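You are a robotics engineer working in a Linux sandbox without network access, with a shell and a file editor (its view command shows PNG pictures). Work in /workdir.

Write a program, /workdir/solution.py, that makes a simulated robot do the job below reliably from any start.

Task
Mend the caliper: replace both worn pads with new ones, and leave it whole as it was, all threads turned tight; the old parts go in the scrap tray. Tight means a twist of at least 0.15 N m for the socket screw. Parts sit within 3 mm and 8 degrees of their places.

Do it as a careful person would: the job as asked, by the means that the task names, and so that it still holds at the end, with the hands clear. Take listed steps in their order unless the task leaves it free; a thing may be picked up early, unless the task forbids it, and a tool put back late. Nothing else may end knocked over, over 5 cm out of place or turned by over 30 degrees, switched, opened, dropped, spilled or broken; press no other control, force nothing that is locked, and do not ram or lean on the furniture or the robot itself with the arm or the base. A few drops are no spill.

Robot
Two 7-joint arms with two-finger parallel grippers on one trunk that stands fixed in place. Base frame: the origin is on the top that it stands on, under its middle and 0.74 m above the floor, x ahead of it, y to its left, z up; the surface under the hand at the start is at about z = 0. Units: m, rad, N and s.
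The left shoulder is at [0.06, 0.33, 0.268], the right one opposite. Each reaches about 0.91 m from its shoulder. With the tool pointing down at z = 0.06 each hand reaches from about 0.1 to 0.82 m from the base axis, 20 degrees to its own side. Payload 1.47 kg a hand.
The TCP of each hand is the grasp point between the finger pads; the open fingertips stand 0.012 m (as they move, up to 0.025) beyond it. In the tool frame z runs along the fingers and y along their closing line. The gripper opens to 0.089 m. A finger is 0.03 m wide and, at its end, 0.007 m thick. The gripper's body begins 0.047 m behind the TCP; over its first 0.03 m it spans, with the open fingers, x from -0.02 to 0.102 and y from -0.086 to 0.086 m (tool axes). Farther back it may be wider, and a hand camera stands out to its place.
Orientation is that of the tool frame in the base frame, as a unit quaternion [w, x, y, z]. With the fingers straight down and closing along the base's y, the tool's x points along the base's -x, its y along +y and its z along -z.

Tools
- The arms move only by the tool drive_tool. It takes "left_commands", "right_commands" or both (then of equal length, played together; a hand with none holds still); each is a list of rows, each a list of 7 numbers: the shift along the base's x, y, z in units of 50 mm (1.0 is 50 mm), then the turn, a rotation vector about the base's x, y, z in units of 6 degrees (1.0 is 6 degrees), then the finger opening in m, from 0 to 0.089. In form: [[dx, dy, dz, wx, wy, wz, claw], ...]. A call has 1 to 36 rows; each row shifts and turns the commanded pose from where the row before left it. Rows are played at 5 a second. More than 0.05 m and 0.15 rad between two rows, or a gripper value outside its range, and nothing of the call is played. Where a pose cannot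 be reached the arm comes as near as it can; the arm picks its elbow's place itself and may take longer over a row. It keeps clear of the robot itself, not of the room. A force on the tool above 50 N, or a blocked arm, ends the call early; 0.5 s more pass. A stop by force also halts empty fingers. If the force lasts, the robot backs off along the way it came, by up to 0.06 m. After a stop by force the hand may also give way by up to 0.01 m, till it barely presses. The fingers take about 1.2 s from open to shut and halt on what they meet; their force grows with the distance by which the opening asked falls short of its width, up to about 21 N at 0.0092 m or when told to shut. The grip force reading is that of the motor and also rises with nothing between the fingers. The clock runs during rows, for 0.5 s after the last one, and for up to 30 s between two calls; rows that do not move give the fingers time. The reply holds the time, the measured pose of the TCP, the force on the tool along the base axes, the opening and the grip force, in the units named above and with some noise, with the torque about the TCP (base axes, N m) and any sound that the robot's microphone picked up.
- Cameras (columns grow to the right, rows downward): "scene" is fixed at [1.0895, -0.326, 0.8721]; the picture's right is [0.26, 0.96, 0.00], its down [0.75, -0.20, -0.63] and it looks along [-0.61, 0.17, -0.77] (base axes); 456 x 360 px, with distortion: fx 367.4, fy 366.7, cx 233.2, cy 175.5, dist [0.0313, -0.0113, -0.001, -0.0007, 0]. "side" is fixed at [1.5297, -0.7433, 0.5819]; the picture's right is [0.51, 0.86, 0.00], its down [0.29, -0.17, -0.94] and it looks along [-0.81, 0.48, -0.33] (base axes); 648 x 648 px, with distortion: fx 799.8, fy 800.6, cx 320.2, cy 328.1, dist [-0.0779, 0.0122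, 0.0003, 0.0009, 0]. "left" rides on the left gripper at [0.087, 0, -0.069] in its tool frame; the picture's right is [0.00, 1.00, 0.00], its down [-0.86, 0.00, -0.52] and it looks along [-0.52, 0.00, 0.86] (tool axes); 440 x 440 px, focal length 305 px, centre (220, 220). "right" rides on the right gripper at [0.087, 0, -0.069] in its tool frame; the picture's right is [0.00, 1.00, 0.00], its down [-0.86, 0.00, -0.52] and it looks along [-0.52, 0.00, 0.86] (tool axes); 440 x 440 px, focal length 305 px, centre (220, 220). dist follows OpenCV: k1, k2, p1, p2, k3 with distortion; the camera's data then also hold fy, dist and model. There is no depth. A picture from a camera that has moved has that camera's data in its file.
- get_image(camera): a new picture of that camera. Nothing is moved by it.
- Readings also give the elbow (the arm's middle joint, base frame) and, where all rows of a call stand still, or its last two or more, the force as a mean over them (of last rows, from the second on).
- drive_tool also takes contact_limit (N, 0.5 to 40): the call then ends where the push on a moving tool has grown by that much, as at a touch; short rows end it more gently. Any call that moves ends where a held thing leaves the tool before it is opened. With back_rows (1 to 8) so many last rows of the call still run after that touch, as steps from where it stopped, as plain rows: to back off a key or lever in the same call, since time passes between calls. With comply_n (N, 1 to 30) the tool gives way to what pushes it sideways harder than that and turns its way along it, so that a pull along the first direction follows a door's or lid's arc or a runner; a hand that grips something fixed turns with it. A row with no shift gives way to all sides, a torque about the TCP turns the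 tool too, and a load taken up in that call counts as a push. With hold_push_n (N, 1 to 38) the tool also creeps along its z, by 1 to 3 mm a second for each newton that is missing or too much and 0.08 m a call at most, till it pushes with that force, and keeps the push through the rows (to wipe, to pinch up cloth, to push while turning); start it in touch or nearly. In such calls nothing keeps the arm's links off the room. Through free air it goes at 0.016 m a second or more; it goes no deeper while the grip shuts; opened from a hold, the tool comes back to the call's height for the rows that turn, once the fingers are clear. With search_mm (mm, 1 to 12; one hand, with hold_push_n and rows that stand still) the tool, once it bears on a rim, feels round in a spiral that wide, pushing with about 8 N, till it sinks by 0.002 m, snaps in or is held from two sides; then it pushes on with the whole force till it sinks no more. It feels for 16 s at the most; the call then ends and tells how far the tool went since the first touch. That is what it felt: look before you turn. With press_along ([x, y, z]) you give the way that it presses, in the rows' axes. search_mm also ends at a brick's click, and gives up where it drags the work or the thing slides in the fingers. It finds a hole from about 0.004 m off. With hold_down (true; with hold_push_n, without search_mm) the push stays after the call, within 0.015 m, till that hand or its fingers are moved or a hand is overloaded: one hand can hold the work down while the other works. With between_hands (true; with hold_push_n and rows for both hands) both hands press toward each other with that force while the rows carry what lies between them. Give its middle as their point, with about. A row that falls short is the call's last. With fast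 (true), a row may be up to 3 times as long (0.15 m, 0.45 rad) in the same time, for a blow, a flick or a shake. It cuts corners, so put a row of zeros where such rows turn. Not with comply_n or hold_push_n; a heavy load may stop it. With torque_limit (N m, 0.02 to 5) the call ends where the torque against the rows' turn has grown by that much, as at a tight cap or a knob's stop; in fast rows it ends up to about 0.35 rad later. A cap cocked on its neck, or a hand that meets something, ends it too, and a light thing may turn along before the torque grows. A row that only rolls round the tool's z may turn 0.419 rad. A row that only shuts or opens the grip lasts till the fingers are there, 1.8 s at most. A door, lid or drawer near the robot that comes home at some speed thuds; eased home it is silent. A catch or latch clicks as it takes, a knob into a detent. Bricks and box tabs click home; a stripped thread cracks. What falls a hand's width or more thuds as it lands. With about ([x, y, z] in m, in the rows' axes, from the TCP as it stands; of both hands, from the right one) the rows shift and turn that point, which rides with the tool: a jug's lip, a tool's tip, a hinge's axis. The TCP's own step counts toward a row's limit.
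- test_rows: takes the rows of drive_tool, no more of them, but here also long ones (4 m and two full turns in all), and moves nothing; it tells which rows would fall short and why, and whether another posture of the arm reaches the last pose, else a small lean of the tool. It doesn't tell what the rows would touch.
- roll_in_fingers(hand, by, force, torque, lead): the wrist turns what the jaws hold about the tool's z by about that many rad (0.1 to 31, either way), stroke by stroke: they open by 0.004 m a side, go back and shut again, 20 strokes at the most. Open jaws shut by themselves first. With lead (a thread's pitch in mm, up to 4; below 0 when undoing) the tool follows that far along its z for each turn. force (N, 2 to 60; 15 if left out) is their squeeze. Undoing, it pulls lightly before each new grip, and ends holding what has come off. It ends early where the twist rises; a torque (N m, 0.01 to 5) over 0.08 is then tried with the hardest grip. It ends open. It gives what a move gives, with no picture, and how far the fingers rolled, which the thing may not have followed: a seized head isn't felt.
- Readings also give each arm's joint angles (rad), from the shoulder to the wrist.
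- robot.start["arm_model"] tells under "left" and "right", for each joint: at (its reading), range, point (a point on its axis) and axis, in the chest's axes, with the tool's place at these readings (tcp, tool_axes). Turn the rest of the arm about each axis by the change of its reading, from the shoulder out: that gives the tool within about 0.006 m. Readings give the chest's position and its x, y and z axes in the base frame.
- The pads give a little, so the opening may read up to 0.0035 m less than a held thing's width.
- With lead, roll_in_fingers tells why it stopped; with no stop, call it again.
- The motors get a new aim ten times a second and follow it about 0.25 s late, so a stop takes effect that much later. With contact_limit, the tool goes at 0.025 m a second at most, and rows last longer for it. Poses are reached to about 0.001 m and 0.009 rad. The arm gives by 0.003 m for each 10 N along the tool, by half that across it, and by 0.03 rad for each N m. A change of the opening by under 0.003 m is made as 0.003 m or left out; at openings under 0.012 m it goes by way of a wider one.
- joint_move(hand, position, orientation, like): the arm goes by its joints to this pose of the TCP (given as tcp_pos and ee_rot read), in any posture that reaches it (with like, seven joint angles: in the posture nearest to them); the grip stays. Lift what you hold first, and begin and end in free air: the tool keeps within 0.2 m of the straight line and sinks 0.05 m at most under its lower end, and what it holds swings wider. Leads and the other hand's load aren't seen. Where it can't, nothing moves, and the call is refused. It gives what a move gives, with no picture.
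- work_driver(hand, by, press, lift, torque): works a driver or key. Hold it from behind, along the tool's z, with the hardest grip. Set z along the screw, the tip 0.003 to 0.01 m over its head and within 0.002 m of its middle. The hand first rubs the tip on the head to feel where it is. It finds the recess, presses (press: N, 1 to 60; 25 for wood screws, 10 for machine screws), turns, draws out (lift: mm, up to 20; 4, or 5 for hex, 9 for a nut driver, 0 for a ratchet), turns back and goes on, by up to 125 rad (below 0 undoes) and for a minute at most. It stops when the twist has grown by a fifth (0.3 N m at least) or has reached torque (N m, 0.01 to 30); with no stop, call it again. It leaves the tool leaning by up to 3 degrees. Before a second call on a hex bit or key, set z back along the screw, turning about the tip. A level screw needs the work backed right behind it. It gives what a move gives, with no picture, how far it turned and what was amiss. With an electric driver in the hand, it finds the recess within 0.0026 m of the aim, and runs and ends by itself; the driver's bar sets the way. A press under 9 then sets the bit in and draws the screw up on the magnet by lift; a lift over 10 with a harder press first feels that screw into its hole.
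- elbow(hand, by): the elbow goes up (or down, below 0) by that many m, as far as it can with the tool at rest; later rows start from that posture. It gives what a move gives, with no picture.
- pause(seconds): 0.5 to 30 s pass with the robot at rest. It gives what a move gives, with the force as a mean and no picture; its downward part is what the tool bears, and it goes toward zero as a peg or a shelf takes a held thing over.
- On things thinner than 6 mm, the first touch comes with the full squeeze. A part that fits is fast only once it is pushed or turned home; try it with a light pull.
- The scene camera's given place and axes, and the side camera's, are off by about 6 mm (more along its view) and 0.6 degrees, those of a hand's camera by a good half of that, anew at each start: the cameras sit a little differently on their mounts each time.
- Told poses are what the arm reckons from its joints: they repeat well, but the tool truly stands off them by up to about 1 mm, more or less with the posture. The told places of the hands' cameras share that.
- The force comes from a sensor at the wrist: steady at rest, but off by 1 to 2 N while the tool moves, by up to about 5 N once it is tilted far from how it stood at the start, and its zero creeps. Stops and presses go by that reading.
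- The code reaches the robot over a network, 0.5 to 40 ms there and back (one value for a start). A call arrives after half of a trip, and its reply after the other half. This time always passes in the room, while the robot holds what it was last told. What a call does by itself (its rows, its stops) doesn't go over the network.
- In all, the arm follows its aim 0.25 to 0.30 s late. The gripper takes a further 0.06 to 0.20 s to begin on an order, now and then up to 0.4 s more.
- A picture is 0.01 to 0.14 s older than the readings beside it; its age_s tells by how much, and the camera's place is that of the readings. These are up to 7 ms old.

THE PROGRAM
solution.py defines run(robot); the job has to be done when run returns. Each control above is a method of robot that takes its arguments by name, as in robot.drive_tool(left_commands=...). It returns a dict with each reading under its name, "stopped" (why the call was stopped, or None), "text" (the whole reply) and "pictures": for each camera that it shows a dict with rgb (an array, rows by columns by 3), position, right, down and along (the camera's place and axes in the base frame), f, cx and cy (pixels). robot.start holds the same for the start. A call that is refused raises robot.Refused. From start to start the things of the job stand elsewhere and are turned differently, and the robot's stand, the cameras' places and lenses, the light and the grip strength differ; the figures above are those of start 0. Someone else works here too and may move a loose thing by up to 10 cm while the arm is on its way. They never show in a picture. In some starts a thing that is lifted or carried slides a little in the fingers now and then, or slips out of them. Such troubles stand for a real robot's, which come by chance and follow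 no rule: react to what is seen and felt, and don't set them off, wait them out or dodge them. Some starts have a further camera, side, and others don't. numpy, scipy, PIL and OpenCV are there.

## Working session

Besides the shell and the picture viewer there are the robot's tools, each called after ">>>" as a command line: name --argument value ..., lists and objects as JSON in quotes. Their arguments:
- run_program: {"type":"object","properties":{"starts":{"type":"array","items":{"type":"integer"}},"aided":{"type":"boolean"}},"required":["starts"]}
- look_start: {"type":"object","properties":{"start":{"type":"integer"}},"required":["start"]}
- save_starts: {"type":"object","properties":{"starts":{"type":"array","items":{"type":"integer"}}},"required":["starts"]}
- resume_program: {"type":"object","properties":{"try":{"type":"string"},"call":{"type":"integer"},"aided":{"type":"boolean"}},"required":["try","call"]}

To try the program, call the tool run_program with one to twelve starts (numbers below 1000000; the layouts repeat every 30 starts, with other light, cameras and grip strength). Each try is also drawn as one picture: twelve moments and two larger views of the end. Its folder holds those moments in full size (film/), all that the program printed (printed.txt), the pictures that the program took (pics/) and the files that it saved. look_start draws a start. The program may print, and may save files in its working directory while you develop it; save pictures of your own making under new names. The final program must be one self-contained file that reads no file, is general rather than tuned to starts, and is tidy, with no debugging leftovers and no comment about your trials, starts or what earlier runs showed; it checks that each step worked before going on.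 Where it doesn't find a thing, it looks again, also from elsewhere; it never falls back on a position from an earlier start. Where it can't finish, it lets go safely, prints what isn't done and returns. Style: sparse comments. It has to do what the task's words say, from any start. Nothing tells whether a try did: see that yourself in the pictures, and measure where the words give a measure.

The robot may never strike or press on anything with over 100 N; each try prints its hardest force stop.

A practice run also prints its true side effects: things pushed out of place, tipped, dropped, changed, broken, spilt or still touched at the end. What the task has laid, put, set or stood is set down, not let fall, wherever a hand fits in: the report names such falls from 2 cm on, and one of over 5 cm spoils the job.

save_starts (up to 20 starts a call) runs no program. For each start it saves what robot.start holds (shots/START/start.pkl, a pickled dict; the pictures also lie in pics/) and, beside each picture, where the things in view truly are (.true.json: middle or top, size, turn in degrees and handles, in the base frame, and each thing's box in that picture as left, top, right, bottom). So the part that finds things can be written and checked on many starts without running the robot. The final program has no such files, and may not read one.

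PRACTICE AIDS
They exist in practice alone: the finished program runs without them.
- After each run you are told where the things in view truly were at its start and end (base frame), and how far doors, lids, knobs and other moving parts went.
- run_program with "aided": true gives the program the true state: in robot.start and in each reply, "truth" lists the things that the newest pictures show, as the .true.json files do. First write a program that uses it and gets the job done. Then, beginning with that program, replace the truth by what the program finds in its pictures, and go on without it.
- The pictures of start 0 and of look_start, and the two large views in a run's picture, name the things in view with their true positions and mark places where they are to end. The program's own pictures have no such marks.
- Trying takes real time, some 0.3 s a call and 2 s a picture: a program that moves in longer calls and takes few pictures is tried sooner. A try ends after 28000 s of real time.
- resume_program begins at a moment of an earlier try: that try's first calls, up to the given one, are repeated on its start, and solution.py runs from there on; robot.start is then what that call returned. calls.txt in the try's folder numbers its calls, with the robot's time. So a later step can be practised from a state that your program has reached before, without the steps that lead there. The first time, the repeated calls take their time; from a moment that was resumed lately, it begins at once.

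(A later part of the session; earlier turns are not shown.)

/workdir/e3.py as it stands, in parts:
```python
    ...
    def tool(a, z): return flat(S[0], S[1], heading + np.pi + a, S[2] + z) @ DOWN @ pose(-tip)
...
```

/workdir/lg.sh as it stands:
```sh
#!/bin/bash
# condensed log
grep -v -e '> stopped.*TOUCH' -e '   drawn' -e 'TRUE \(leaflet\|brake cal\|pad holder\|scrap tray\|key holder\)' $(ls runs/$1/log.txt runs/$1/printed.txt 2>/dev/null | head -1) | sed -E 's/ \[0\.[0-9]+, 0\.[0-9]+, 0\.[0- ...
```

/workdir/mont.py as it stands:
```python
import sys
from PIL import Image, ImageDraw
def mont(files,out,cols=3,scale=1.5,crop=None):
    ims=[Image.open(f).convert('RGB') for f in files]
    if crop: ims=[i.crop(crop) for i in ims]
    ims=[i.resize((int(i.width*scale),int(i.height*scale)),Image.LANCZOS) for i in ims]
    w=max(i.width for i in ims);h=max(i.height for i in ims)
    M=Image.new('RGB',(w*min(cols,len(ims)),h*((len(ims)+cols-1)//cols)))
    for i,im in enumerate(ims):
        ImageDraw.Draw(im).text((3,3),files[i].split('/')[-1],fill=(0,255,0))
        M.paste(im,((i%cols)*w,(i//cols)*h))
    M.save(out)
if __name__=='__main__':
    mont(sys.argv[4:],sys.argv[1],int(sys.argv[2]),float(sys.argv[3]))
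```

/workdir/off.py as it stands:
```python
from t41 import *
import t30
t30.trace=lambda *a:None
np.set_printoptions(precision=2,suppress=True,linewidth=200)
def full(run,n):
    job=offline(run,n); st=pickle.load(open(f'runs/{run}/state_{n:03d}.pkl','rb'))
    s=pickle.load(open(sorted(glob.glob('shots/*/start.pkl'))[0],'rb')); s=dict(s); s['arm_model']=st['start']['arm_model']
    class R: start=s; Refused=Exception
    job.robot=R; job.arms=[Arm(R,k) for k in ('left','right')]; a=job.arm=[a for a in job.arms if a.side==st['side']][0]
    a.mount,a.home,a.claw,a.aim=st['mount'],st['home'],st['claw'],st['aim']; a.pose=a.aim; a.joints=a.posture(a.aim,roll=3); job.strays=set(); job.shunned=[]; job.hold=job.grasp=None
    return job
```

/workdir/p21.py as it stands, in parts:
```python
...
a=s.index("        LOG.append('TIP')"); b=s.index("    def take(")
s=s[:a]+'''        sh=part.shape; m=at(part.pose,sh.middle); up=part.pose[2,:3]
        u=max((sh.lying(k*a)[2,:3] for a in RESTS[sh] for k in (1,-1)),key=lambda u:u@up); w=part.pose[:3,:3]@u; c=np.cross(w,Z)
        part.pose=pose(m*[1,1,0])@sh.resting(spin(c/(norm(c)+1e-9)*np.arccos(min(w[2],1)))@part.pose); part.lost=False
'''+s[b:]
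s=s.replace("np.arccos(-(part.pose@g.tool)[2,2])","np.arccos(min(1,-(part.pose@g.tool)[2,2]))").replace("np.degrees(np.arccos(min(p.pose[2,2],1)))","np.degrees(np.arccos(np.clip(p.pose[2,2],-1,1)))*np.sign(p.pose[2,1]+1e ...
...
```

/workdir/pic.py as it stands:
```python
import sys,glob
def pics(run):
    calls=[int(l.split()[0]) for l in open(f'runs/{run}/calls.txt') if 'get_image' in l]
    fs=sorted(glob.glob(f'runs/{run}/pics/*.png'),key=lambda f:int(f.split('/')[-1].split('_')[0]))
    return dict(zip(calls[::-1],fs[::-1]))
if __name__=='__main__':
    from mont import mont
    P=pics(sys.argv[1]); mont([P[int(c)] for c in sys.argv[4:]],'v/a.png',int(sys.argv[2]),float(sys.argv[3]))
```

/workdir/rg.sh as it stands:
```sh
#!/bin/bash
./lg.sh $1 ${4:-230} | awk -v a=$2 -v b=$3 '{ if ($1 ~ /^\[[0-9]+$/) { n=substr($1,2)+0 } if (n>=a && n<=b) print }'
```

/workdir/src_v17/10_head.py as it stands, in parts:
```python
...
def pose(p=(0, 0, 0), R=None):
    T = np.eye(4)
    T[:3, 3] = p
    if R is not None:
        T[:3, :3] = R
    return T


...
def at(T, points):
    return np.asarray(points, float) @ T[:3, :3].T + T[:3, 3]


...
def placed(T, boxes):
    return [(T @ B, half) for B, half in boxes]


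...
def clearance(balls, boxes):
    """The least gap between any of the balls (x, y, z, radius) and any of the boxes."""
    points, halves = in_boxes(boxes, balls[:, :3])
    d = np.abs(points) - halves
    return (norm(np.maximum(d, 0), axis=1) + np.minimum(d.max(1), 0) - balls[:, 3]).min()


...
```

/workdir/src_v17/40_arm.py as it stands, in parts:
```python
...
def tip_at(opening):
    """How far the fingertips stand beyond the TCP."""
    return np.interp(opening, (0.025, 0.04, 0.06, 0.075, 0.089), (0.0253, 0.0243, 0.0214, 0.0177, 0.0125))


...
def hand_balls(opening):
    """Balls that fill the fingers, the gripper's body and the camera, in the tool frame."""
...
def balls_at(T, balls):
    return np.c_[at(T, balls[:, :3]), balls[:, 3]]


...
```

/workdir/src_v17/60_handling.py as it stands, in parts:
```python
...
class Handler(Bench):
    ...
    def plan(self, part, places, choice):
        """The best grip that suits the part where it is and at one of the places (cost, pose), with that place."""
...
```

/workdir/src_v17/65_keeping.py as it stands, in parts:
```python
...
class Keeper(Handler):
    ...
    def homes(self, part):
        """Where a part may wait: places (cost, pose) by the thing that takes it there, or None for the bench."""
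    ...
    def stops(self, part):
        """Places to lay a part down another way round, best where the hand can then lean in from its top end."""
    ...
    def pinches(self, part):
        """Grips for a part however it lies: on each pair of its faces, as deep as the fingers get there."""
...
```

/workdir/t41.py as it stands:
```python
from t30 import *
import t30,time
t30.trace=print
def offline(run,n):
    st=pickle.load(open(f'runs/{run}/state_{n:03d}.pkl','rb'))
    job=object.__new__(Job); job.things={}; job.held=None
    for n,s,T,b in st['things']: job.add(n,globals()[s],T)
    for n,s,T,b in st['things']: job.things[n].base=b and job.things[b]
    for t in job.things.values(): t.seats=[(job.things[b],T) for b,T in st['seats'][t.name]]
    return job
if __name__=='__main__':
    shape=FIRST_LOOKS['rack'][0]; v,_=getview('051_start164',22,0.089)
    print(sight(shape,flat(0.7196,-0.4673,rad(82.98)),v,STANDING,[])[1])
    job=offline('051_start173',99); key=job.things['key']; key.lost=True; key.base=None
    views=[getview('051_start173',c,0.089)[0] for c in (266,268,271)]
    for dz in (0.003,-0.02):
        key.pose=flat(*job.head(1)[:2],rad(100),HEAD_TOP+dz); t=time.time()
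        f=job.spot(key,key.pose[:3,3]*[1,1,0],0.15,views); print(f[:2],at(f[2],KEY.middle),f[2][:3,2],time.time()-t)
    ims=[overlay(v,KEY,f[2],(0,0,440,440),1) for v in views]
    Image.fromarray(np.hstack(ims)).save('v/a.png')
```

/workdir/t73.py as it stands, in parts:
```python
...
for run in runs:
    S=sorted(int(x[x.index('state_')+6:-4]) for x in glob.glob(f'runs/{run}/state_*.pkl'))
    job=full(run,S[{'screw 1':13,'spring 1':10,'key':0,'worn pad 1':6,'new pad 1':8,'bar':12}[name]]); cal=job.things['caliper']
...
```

```bash
cd /workdir; grep -n "passed its limit" runs/082_start286/log.txt | cut -c1-200; ./rg.sh 082_start286 293 378 200 | grep -v -e travel -e settle -e ' spot' | head -44
```

```text
700:[861 1830s]   <drive_tool> stopped in row 1 (left hand): the force on the tool passed its limit a
701:[861 1830s] set_down the arm was stopped: stopped in row 1 (left hand): the force on the tool passed its limit at 56 N (the readings are from after the stop); the commanded pose is now the measure
[293 578s] <drive_tool> heard: thud
[293 578s] FORCED DROP new pad 1 [0.4499 0.1385 0.2114]
[294 581s] TROUBLE the new pad 1 has slipped out of the fingers
[301 594s] other posture [ 0.49 -0.148 0.113 2.126 -0.262 1.192 1.749] [ 0.6135 -0.1426 -0. 2.1204 -0.2806 1.2015 1.7667] [ 0.4913 -0.1438 0.1154 2.1214 -0.2634 1.197 1.7526]
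[308 620s] hunt new pad 1 0.7944 0.5152 caliper [0.5092 0.1978 0.0729] [[0.71, 0.71, -0.01], [-0.71, 0.71, 0.01], [0.02, 0.0, 1.0]]
[320 662s] hunt new pad 1 1.3425 0.7563 None [0.2746 0.1398 0.0085] [[0.14, 0.99, -0.0], [-0.0, 0.0, 1.0], [0.99, -0.14, 0.0]]
[320 662s] take new pad 1 0.084 [-0. -0.74 -0.67] [ 0.2728 -0.0105 0.0057]
[322 672s] locate new pad 1 0.7665 [-1. -0.2 -0.1 -0.6 -0.8 -0.5]
[324 673s] locate new pad 1 0.5034 [-0.4 0. 0.3 -0.4 -0.4 2.7]
[324 673s] searched new pad 1 0.5621 [ 1.6 -0.2 0.3 -0.7 0.2 2.4]
[327 677s] missed Tch 0.0888 [ 0.4 0.5 -5.5 4.9 -2.2 2.2] [-0.3 0.1 1.7]
[330 680s] take new pad 1 0.084 [-0. -0.74 -0.67] [ 0.2728 -0.0105 0.0057]
[332 683s] locate new pad 1 0.6954 [-0.6 -0.3 0. -0.5 -0.6 -1.6]
[334 684s] locate new pad 1 0.6711 [-0.2 0.7 -0.4 -0.4 -0.3 1.9]
[337 688s] missed Tch 0.0888 [-0.7 -0.1 -5.3 -6.7 2.2 -4. ] [-0.4 -0.9 1.1]
[340 691s] take new pad 1 0.084 [-0. -0.74 -0.67] [ 0.2728 -0.0105 0.0057]
[342 694s] locate new pad 1 0.6701 [ 0.3 -0.8 0.3 -0.5 -1.2 -0.4]
[344 695s] locate new pad 1 0.6923 [-0. 0.3 0.3 -0.5 -1.1 1.4]
[348 700s] missed Tch 0.0888 [-0.6 -0.2 -5.1 2.3 1. 6. ] [-0.3 -0.2 1.3]
[351 703s] take new pad 1 0.084 [-0. -0.74 -0.67] [ 0.2728 -0.0105 0.0057]
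[353 706s] locate new pad 1 0.6954 [ 0.1 -0.1 -0.1 -0.4 -0.8 -0.5]
[355 707s] locate new pad 1 0.6779 [-0.1 0.3 -0.6 -0.6 -0.3 0.2]
[356 710s] missed Tch 0.0888 [ 0.4 1. -4.6 2.3 -0.1 -3.2] [-0.3 -0.1 1.2]
[359 712s] take new pad 1 0.084 [-0. -0.74 -0.67] [ 0.2728 -0.0105 0.0057]
[361 715s] locate new pad 1 0.6904 [ 0.4 -0.2 0.2 -0.4 -1. -1.5]
[363 716s] locate new pad 1 0.6644 [-0.2 0.3 0. -0.3 -1.1 0.3]
[364 719s] missed Tch 0.0888 [-0.3 -0.6 -5.7 2.7 -2.4 -6.9] [-0.3 0. 1.5]
[367 721s] take new pad 1 0.084 [-0. -0.74 -0.67] [ 0.2728 -0.0105 0.0057]
[369 724s] locate new pad 1 0.6548 [ 0.2 -0.6 0. -0.4 -0.9 -0.2]
[371 726s] locate new pad 1 0.6443 [ 0. 0.2 -0.1 -0.5 -0.6 1.2]
[374 730s] missed Tch 0.0888 [-0.1 -0.4 -4.8 -3. 0.3 8.9] [-0.5 0.1 2. ]
[377 732s] TROUBLE the new pad 1 could not be gripped
```

```bash
cd /workdir && ./rg.sh 082_start283 238 345 200 | grep -v -e travel -e settle -e ' spot' | head -44
```

```text
[238 506s] TROUBLE the spring 1 has slipped out of the fingers
[252 535s] hunt spring 1 1.4469 0.8008 None [0.4572 0.4063 0.0066] [[-0.72, -0.69, 0.0], [-0.0, 0.0, 1.0], [-0.69, 0.72, -0.0]]
[252 535s] take spring 1 0.035 [-0. -0.97 -0.26] [0.5042 0.3868 0.0024]
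[255 550s] locate spring 1 0.7033 [ 0.1 0.2 0.1 -0.1 0. -11.8]
[257 552s] locate spring 1 0.7568 [ -1.5 0.4 0.2 -0.2 -0.7 -28.1]
[261 557s] gripped 0.0355 [ 0.1 -0.2 0.5 0.1 -2.9 0.7] [-0.81 -0.17 0.48]
[264 560s] gauge wide -4 0.6875 0.8056 [ 2. -1.9 -0.8 -87. -67.8 1.8]
[264 560s] gauge spring 1 0.8056 [ 2.7 0.2 -0.8 -7.3 -110.1 1.8] 0.0355
[264 560s] SLID
[265 567s] <drive_tool> stopped in row 19 (left hand): the held thing left the tool; the comma
[265 567s] set_down the spring 1 has slipped out of the fingers
[265 567s] TROUBLE the spring 1 has slipped out of the fingers
[279 596s] hunt spring 1 1.2207 0.6179 None [0.4379 0.4131 0.0067] [[-0.65, -0.76, -0.0], [-0.0, 0.0, 1.0], [-0.76, 0.65, -0.0]]
[291 632s] hunt spring 1 1.3351 0.7154 None [0.4379 0.4133 0.0068] [[-0.65, -0.76, 0.0], [-0.0, 0.0, 1.0], [-0.76, 0.65, -0.0]]
[291 632s] take spring 1 0.035 [-0. -0.87 -0.5 ] [0.2817 0.2021 0.0144]
[294 644s] locate spring 1 0.7636 [ 0.1 0.4 -0. -0. -0.1 -7.9]
[296 646s] locate spring 1 0.766 [-0.1 -0.2 -0. -0.1 -0.1 20.5]
[298 649s] missed Tch 0.0435 [ 0.1 -0.5 -5.5 -5.1 -5.8 0.6] [-1.8 -2. 3.9]
[301 652s] take spring 1 0.035 [-0. -0.87 -0.5 ] [0.3052 0.2262 0.0144]
[303 658s] locate spring 1 0.7818 [ 0.1 0.1 0.1 -0. 0. -22.8]
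[305 659s] locate spring 1 0.7447 [ 0. 0. 0. -0. -0.1 18.8]
[308 663s] missed Tch 0.0435 [-0.2 -0.5 -5.3 4. 2.2 -1.5] [-0.9 -0.2 0.6]
[311 666s] take spring 1 0.035 [-0. -0.87 -0.5 ] [0.523 0.4015 0.0144]
[313 671s] locate spring 1 0.8545 [ 0.2 0. 0. -0.2 -0.2 -13.7]
[315 672s] locate spring 1 0.75 [-0.2 0. 0. -0.2 -0.1 33. ]
[317 675s] missed Tch 0.0435 [ 0. -0.1 -6.6 1.5 1. -0.2] [-1.1 -0.7 0.3]
[320 678s] take spring 1 0.035 [-0. -0.87 -0.5 ] [0.2817 0.202 0.0144]
[322 684s] locate spring 1 0.7636 [ 0.3 0.2 0. -0.1 -0.1 10.8]
[324 685s] locate spring 1 0.766 [-0.2 0.1 -0.1 -0.2 -0.2 -4.7]
[325 687s] missed Tch 0.0435 [-0.2 0.2 -5.4 -0.9 0.2 -3.7] [-0.9 -0.2 0.7]
[328 690s] take spring 1 0.035 [-0. -0.87 -0.5 ] [0.2818 0.202 0.0144]
[330 695s] locate spring 1 0.7818 [ 0.1 0.1 -0. -0.2 -0.2 5.5]
[332 696s] locate spring 1 0.7872 [ -0.2 -0.3 -0. -0.1 -0.1 -11.2]
[333 699s] missed Tch 0.0435 [-0.1 0.1 -6. -8.6 -7.6 0.1] [-1. -0.9 1.9]
[336 702s] take spring 1 0.035 [-0. -0.87 -0.5 ] [0.2817 0.202 0.0144]
[338 707s] locate spring 1 0.7636 [ 0.3 0.4 0. -0.2 -0.2 1.8]
[340 708s] locate spring 1 0.8125 [-0.3 -0.4 0. -0.1 -0.2 -7.8]
[341 710s] missed Tch 0.0435 [-0.3 -0.3 -5.6 1. 4.5 -1.8] [-1.1 -0.4 1.7]
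[344 713s] TROUBLE the spring 1 could not be gripped
```

```bash
cd /workdir && python3 - <<'EOF'
from pic import pics
from mont import mont
A=pics('082_start283'); B=pics('082_start286')
mont([A[291],A[294],A[296],B[320],B[322],B[324]],'v/a.png',3,1)
EOF
cat > t74.py <<'EOF'
from off import *
for run,n,name,mid,R in (('082_start283',291,'spring 1',[0.4379,0.4133,0.0068],[[-0.65, -0.76, 0.0], [-0.0, 0.0, 1.0], [-0.76, 0.65, -0.0]]),('082_start286',320,'new pad 1',[0.2746,0.1398,0.0085],[[0.14, 0.99, -0.0], [-0.0, 0.0, 1.0], [0.99, -0.14, 0.0]])):
    S=[int(x[x.index('state_')+6:-4]) for x in glob.glob(f'runs/{run}/state_*.pkl')]
    job=full(run,max(x for x in S if x<n)); part=job.things[name]; part.base=None
    u,_,vt=np.linalg.svd(np.array(R).T); part.pose=pose(mid,u@vt)@pose(-part.shape.middle)
    g,P=job.plan(part,sum(job.homes(part).values(),job.stops(part)),job.pinches(part))
    T=part.pose@g.tool; b=balls_at(T,hand_balls(g.claw))
    print(g.point*1000,g.width,g.cost,g.tool[:3,2],'tip corners in part',at(g.tool,[(s*0.015,0,tip_at(g.claw)) for s in (-1,1)])*1000, 'tool x',T[:3,0])
    for t in job.things.values():
        c=clearance(b,placed(t.pose,t.shape.boxes))
        if c<0.03: print('  ',t.name,round(c*1000,1))
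    print('  bench',(b[:,2]-b[:,3]).min())
EOF
python3 t74.py
```

```text
[ 0.  3. 16.] 0.035 1.9538296326794895 [-0.   -0.87 -0.5 ] tip corners in part [[ 0.    0.44 16.26]
 [-0.   15.44 -9.73]] tool x [ 0.66 -0.56  0.5 ]
   caliper 1.1
   worn pad 1 20.3
   spring 1 2.3
  bench 0.008464174949546674
[ 0.  9. 40.] 0.084 1.3419114857512855 [ 0.   -0.74 -0.67] tip corners in part [[ 0.    3.91 46.18]
 [ 0.   23.99 23.89]] tool x [-0.74  0.1   0.67]
   caliper 26.3
   rack 4.2
   new pad 1 2.6
   new pad 2 13.1
  bench 0.008148558457882952
```

View /workdir/v/a.png

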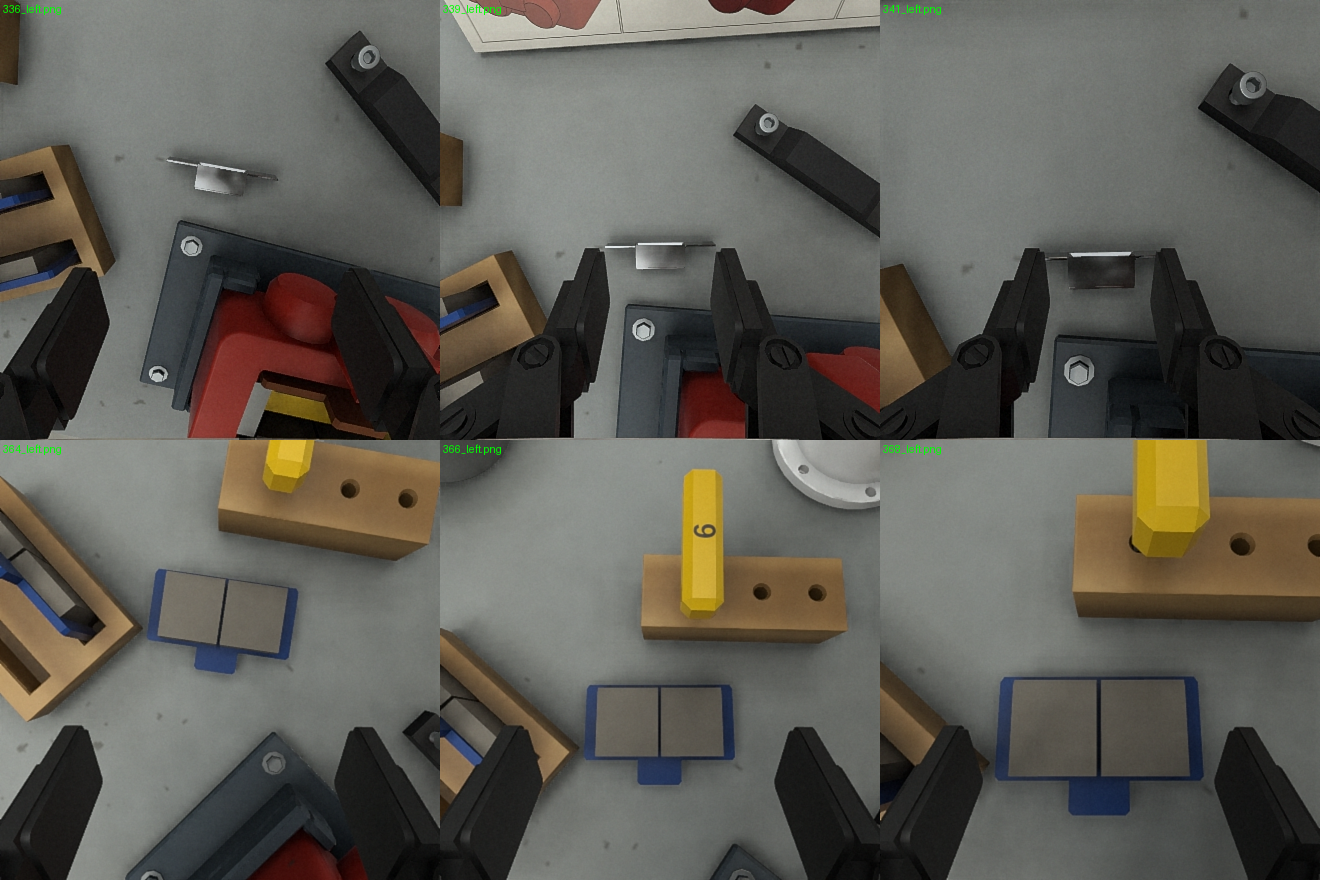

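```bash
cd /workdir && ./rg.sh 082_start286 378 960 170 | grep -e ' take' -e 'set_down' -e TROUBLE -e 'lowered' -e 'gripped' -e hunt | cut -c1-130 | awk '{k=$3 $7; if (k!=p) print; p=k}' | tail -42; sed -n '858,864p' runs/082_start286/calls.txt | cut -c1-200; ./rg.sh 082_start286 855 862 200
```

```text
[391 770s] hunt new pad 1 1.1574 0.5801 None [0.2746 0.1397 0.0085] [[0.15, 0.99, -0.0], [-0.0, 0.0, 1.0], [0.99, -0.15, 0.0]]
[409 829s] hunt new pad 1 1.2813 0.6284 None [0.2748 0.1397 0.0083] [[0.14, 0.99, -0.0], [-0.0, 0.0, 1.0], [0.99, -0.14, 0.0]]
[409 829s] take new pad 1 0.084 [-0. -0.74 -0.67] [ 0.2728 -0.0105 0.0057]
[463 902s] TROUBLE the new pad 1 could not be gripped
[477 938s] hunt new pad 1 1.1981 0.626 None [0.2746 0.1394 0.0088] [[0.14, 0.99, -0.0], [-0.0, 0.0, 1.0], [0.99, -0.14, 0.0]]
[489 976s] hunt new pad 1 1.1628 0.587 None [0.2748 0.1393 0.0083] [[0.15, 0.99, -0.0], [-0.0, 0.0, 1.0], [0.99, -0.15, 0.0]]
[513 1052s] hunt new pad 1 1.1049 0.5002 None [0.2748 0.1397 0.0079] [[0.14, 0.99, -0.0], [-0.0, 0.0, 1.0], [0.99, -0.14, 0.0]]
[536 1118s] hunt new pad 1 1.0756 0.4878 None [0.2747 0.1396 0.0086] [[0.14, 0.99, -0.0], [-0.0, 0.0, 1.0], [0.99, -0.14, 0.0]]
[542 1134s] take new pad 1 0.084 [ 0. -0.74 -0.67] [ 0.2728 -0.0105 0.0057]
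[592 1202s] TROUBLE the new pad 1 could not be gripped
[606 1236s] hunt new pad 1 1.1705 0.5884 None [0.2747 0.1398 0.0084] [[0.15, 0.99, -0.0], [-0.0, 0.0, 1.0], [0.99, -0.15, 0.0]]
[624 1291s] hunt new pad 1 1.2397 0.6166 None [0.2748 0.1396 0.0085] [[0.14, 0.99, -0.0], [-0.0, 0.0, 1.0], [0.99, -0.14, 0.0]]
[642 1345s] hunt new pad 1 1.147 0.5541 None [0.2746 0.1397 0.0078] [[0.14, 0.99, -0.0], [-0.0, 0.0, 1.0], [0.99, -0.14, 0.0]]
[654 1377s] hunt new pad 1 1.228 0.6023 None [0.2749 0.1393 0.0085] [[0.15, 0.99, 0.0], [-0.0, 0.0, 1.0], [0.99, -0.15, 0.0]]
[671 1425s] hunt new pad 1 1.1841 0.5726 None [0.2748 0.1394 0.0084] [[0.14, 0.99, 0.0], [-0.0, 0.0, 1.0], [0.99, -0.14, 0.0]]
[677 1441s] take new pad 1 0.084 [-0. -0.74 -0.67] [ 0.2728 -0.0105 0.0057]
[729 1509s] TROUBLE the new pad 1 could not be gripped
[743 1543s] hunt new pad 1 1.2025 0.6099 None [0.2747 0.1397 0.0086] [[0.14, 0.99, -0.0], [-0.0, 0.0, 1.0], [0.99, -0.14, 0.0]]
[767 1615s] hunt new pad 1 1.2043 0.6013 None [0.2747 0.1393 0.0087] [[0.15, 0.99, -0.0], [-0.0, 0.0, 1.0], [0.99, -0.15, 0.0]]
[779 1650s] hunt new pad 1 1.159 0.5746 None [0.2747 0.1396 0.0086] [[0.14, 0.99, -0.0], [-0.0, 0.0, 1.0], [0.99, -0.14, 0.0]]
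[808 1736s] hunt new pad 1 1.1725 0.5838 None [0.2749 0.1397 0.0085] [[0.14, 0.99, -0.0], [-0.0, 0.0, 1.0], [0.99, -0.14, 0.0]]
[808 1736s] take new pad 1 0.084 [-0. -0.74 -0.67] [0.2399 0.0264 0.0056]
[838 1780s] gripped 0.084 [ 0.6 -0.1 0.3 3.5 5.5 8.3] [ 0.2 -0.47 0.05]
[843 1791s] set_down the arm fell short of its place
[861 1830s] set_down the arm was stopped: stopped in row 1 (left hand): the force on the tool passed its limit at 56 N (the readin
[871 1852s] lowered new pad 1 0.005 Tc [ 0. -0.4 -3. ] [ 0. 0.1 5. -0.5 -4.2 2.3]
[886 1877s] hunt new pad 1 1.4351 0.8033 None [ 0.136 -0.0875 0.0086] [[-0.19, 0.98, -0.0], [-0.0, 0.0, 1.0], [0.98, 0.19, 0.0]]
[886 1877s] take new pad 1 0.03 [ 0. -0.59 -0.81] [0.4778 0.2296 0.038 ]
[932 1943s] take new pad 1 0.084 [-0. -0.44 -0.9 ] [ 0.2664 -0.019 0.0057]
[941 1954s] take new pad 1 0.03 [ 0. -0.59 -0.81] [0.4778 0.2296 0.038 ]
[954 1973s] TROUBLE the new pad 1 could not be gripped
 File "solution.py", line 1234, in take
 self.lose(part, 'could not be gripped')
<run_path>.Trouble: the new pad 1 could not be gripped
858 1826.7 s get_image
859 1828.0 s drive_tool
860 1828.0 s get_image
861 1829.6 s drive_tool
862 1833.1 s drive_tool
863 1840.9 s drive_tool
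864 1843.3 s drive_tool
[855 1819s] travel True 16
[858 1827s] gauge wide 0 0.055 0.5 [ -6.7 -4.8 -11.3 -20.3 34.9 -0.5]
[858 1827s] gauge wide -3 0.5 0.5726 [ -6.9 -4.9 -12.2 -27.5 46. -1. ]
[858 1827s] gauge wide -7 0.5726 0.6842 [ -7.1 -4.7 -15.5 -138.8 177.9 -0.3]
[858 1827s] gauge wide -12 0.6842 0.7636 [ -7.1 -4.7 -15.3 -146. 187.3 -0.2]
[858 1827s] gauge new pad 1 0.7636 [ 8.5 -0.9 -15.3 -12.4 -237.2 -3.1] 0.084
[858 1827s] SLID
[858 1827s] travel True 1
[860 1828s] gauge new pad 1 0.75 [ 0.4 -0. -0.1 -1. -1.1 1.6] 0.084
[861 1830s] <drive_tool> stopped in row 1 (left hand): the force on the tool passed its limit a
[861 1830s] set_down the arm was stopped: stopped in row 1 (left hand): the force on the tool passed its limit at 56 N (the readings are from after the stop); the commanded pose is now the measured on
[862 1833s] travel True 16
```

```bash
cd /workdir && ./rg.sh 082_start285 523 720 150 | grep -v -e travel -e settle -e ' spot' -e 'locate cal' -e SLID | head -60
```

```text
[523 991s] screw 0.2619 [-1.3 -1.3 0. 1.3 0.3 0.5]
[523 991s] TROUBLE the screw 1 is not in the bar
[539 1018s] hunt screw 1 1.3577 0.8242 None [0.6557 0.0735 0.0048] [[-0.08, -0.09, -0.99], [0.74, -0.68, -0.0], [-0.67, -0.73, 0.12]]
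[539 1018s] take screw 1 0.028 [ 1. 0. -0.] [0.4042 0.2563 0.0052]
[542 1026s] locate screw 1 0.7407 [-0.1 0.2 -0. -0.2 0.2 -3.5]
[544 1027s] locate screw 1 0.7059 [ -0.3 -0.5 -0. -0.3 0.3 -15.6]
[546 1031s] missed Tch 0.0367 [-1.1 0.2 -3.7 -1.5 -4.1 0.4] [-0.2 -0.2 0. ]
[549 1034s] take screw 1 0.028 [ 1. 0. -0.] [0.4041 0.2563 0.0052]
[551 1036s] locate screw 1 0.8182 [ 0.1 0.1 -0. -0.3 0.3 12.7]
[553 1037s] locate screw 1 0.6852 [ 0.1 -0.2 -0.1 -0.4 0.3 -8.8]
[555 1041s] missed None 0.0081 [-2.5 -0.4 -6.3 -1.9 13.7 4.6] [-0.36 0.63 6.95]
[558 1045s] take screw 1 0.028 [ 1. 0. -0.] [0.4042 0.2563 0.0052]
[560 1048s] locate screw 1 0.5763 [10.3 8.1 -0. -0. 0. 52.7]
[562 1049s] locate screw 1 0.5283 [-0.1 -1.1 -0. -0.2 0.2 36.4]
[562 1049s] searched screw 1 0.76 [ -1.5 0.6 -0. -0.2 0.1 -113. ]
[566 1055s] gripped 0.028 [ 0.5 0. -0.5 -1.8 -5. 0.1] [ 0.02 -0.2 -0.34]
[569 1058s] gauge wide -20 0.5385 0.641 [ 1.1 -0.6 1.3 246.4 243.4 -45.8]
[569 1058s] gauge screw 1 0.641 [ -1.2 -0.2 1.3 9.2 -349.2 -3. ] 0.028
[573 1067s] gauge wide 0 0.4103 0.6667 [-2.1 1.4 -4.9 -3.2 4. -0.5]
[573 1067s] gauge screw 1 0.6667 [ 2.4 0.4 -5. 5.1 0.4 -0.5] 0.028
[575 1074s] lowered screw 1 -0.0057 None [ 0. -0.1 -0.7] [-0.9 -0.9 -5.7 -6.5 -6.2 -1.6]
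[590 1101s] hunt screw 1 1.2715 0.6688 None [0.5144 0.2896 0.0048] [[-0.11, -0.06, -0.99], [0.51, -0.86, 0.0], [-0.85, -0.5, 0.12]]
[590 1101s] take screw 1 0.013 [ 0.66 -0. -0.75] [0.6067 0.1005 0.1276]
[593 1112s] locate screw 1 0.68 [-0.4 -1.3 0.1 0. -0. 11.4]
[595 1113s] locate screw 1 0.6818 [ -0.9 -0.3 0.1 0. -0.1 -10. ]
[598 1119s] gripped 0.0115 [ 0.4 0.5 0.5 -3.5 0.1 0.3] [-0.37 -0.22 0.51]
[601 1122s] gauge wide 0 0.6296 0.7407 [-2.2 -1.3 0.8 6.7 -8.2 -0.5]
[601 1122s] gauge screw 1 0.7407 [ -2.5 -0. 0.8 1.6 -10.5 -0.6] 0.0115
[604 1128s] gauge wide 2 0.6296 0.7143 [ -0. -1. 0.6 -62.9 -0.9 1.2]
[604 1128s] gauge screw 1 0.7143 [-1. 0. 0.6 0.2 62.9 1.2] 0.0115
[604 1128s] set_down there is no room to set the screw 1 down as it is held
[607 1136s] gauge screw 1 0.6667 [-0. 0. -0.7 0.1 4.2 0.4] 0.0115
[613 1147s] lowered screw 1 -0.0046 None [-0.4 -0.2 -0.5] [-0.8 -0.4 -4.6 0.8 1. -2.7]
[631 1176s] hunt screw 1 1.2904 0.75 None [0.4675 0.2452 0.005 ] [[-0.06, -0.11, -0.99], [0.88, -0.47, -0.0], [-0.47, -0.88, 0.12]]
[631 1176s] take screw 1 0.013 [ 0.66 -0. -0.75] [0.6067 0.1005 0.1276]
[632 1184s] other posture [ 0.443 -0.026 0.148 2.388 -0.859 1.068 -0.925] [ 0.5839 -0.0242 0.0082 2.3874 -0.8615 1.0691 -0.9223] [ 0.4374 0.0675 0.143
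[634 1186s] locate screw 1 0.66 [ 0.2 -0.4 0.1 0.1 -0. 5.2]
[636 1187s] locate screw 1 0.6977 [-0.7 0.2 -0. 0. -0. 21.8]
[638 1189s] missed Tch 0.0221 [ -0.6 0.1 -22. 1. 2.3 4.6] [-0.7 0.8 1.4]
[641 1192s] take screw 1 0.013 [ 0.66 -0. -0.75] [0.6067 0.1005 0.1276]
[643 1199s] locate screw 1 0.7321 [ 0.3 -0.1 0. -0.2 0.1 -29.7]
[645 1200s] locate screw 1 0.6607 [-0.2 0.7 0. 0.4 -0.2 10.8]
[646 1202s] missed Tch 0.0216 [ -0.5 0.1 -21.2 3.6 3.8 8.7] [-1.3 1.2 0.6]
[649 1204s] take screw 1 0.013 [ 0.66 -0. -0.75] [0.6067 0.1005 0.1276]
[651 1212s] locate screw 1 0.62 [ 0.3 -0.9 0.1 -0.1 0. 45.1]
[652 1214s] <drive_tool> stopped in row 2 (left hand): the force on the tool passed its limit a
[652 1214s] TROUBLE the arm was stopped: stopped in row 2 (left hand): the force on the tool passed its limit at 50 N (the readings are from after the
[653 1216s] take screw 1 0.013 [ 0.99 0. -0.12] [0.4596 0.2616 0.0052]
[655 1223s] locate screw 1 0.7843 [ 0.2 0.8 -0. -0. 0. -36.3]
[657 1224s] locate screw 1 0.6471 [ -0.4 -0.3 0. -0.1 0. -20.6]
[661 1230s] gripped 0.0129 [ 0.1 0.4 0.7 0.3 -4.6 -2.5] [ 0.14 -0.14 -0.5 ]
[664 1232s] gauge screw 1 0.8108 [ 0.1 0. -0.6 0.1 4.8 -0.5] 0.0129
[666 1238s] gauge screw 1 0.7941 [ 0. -0.5 -0.2 -0.4 6. 2.4] 0.0129
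[668 1244s] lowered screw 1 0.0007 Tc [ 0.1 -0.3 -0.3] [0.2 0.4 0.7 0.7 0.4 4.5]
[683 1269s] hunt screw 1 1.3396 0.7547 None [0.4855 0.2828 0.0051] [[-0.1, -0.07, -0.99], [0.53, -0.85, -0.0], [-0.84, -0.53, 0.12]]
[683 1269s] take screw 1 0.013 [ 0.66 -0. -0.76] [0.6067 0.1005 0.1276]
[686 1279s] locate screw 1 0.7 [-0.6 -1.5 0.1 -0. 0. -5.1]
[688 1280s] locate screw 1 0.5778 [ -0.3 -0.4 0. -0. -0. -15.4]
[691 1285s] gripped 0.0115 [ 0.2 -0.5 0.6 2.5 2. 1.7] [ 0.2 -0.05 -0.52]
[694 1288s] gauge wide 2 0.6667 0.8 [ -1.9 -1.9 0.3 -16.9 31.1 -1. ]
```

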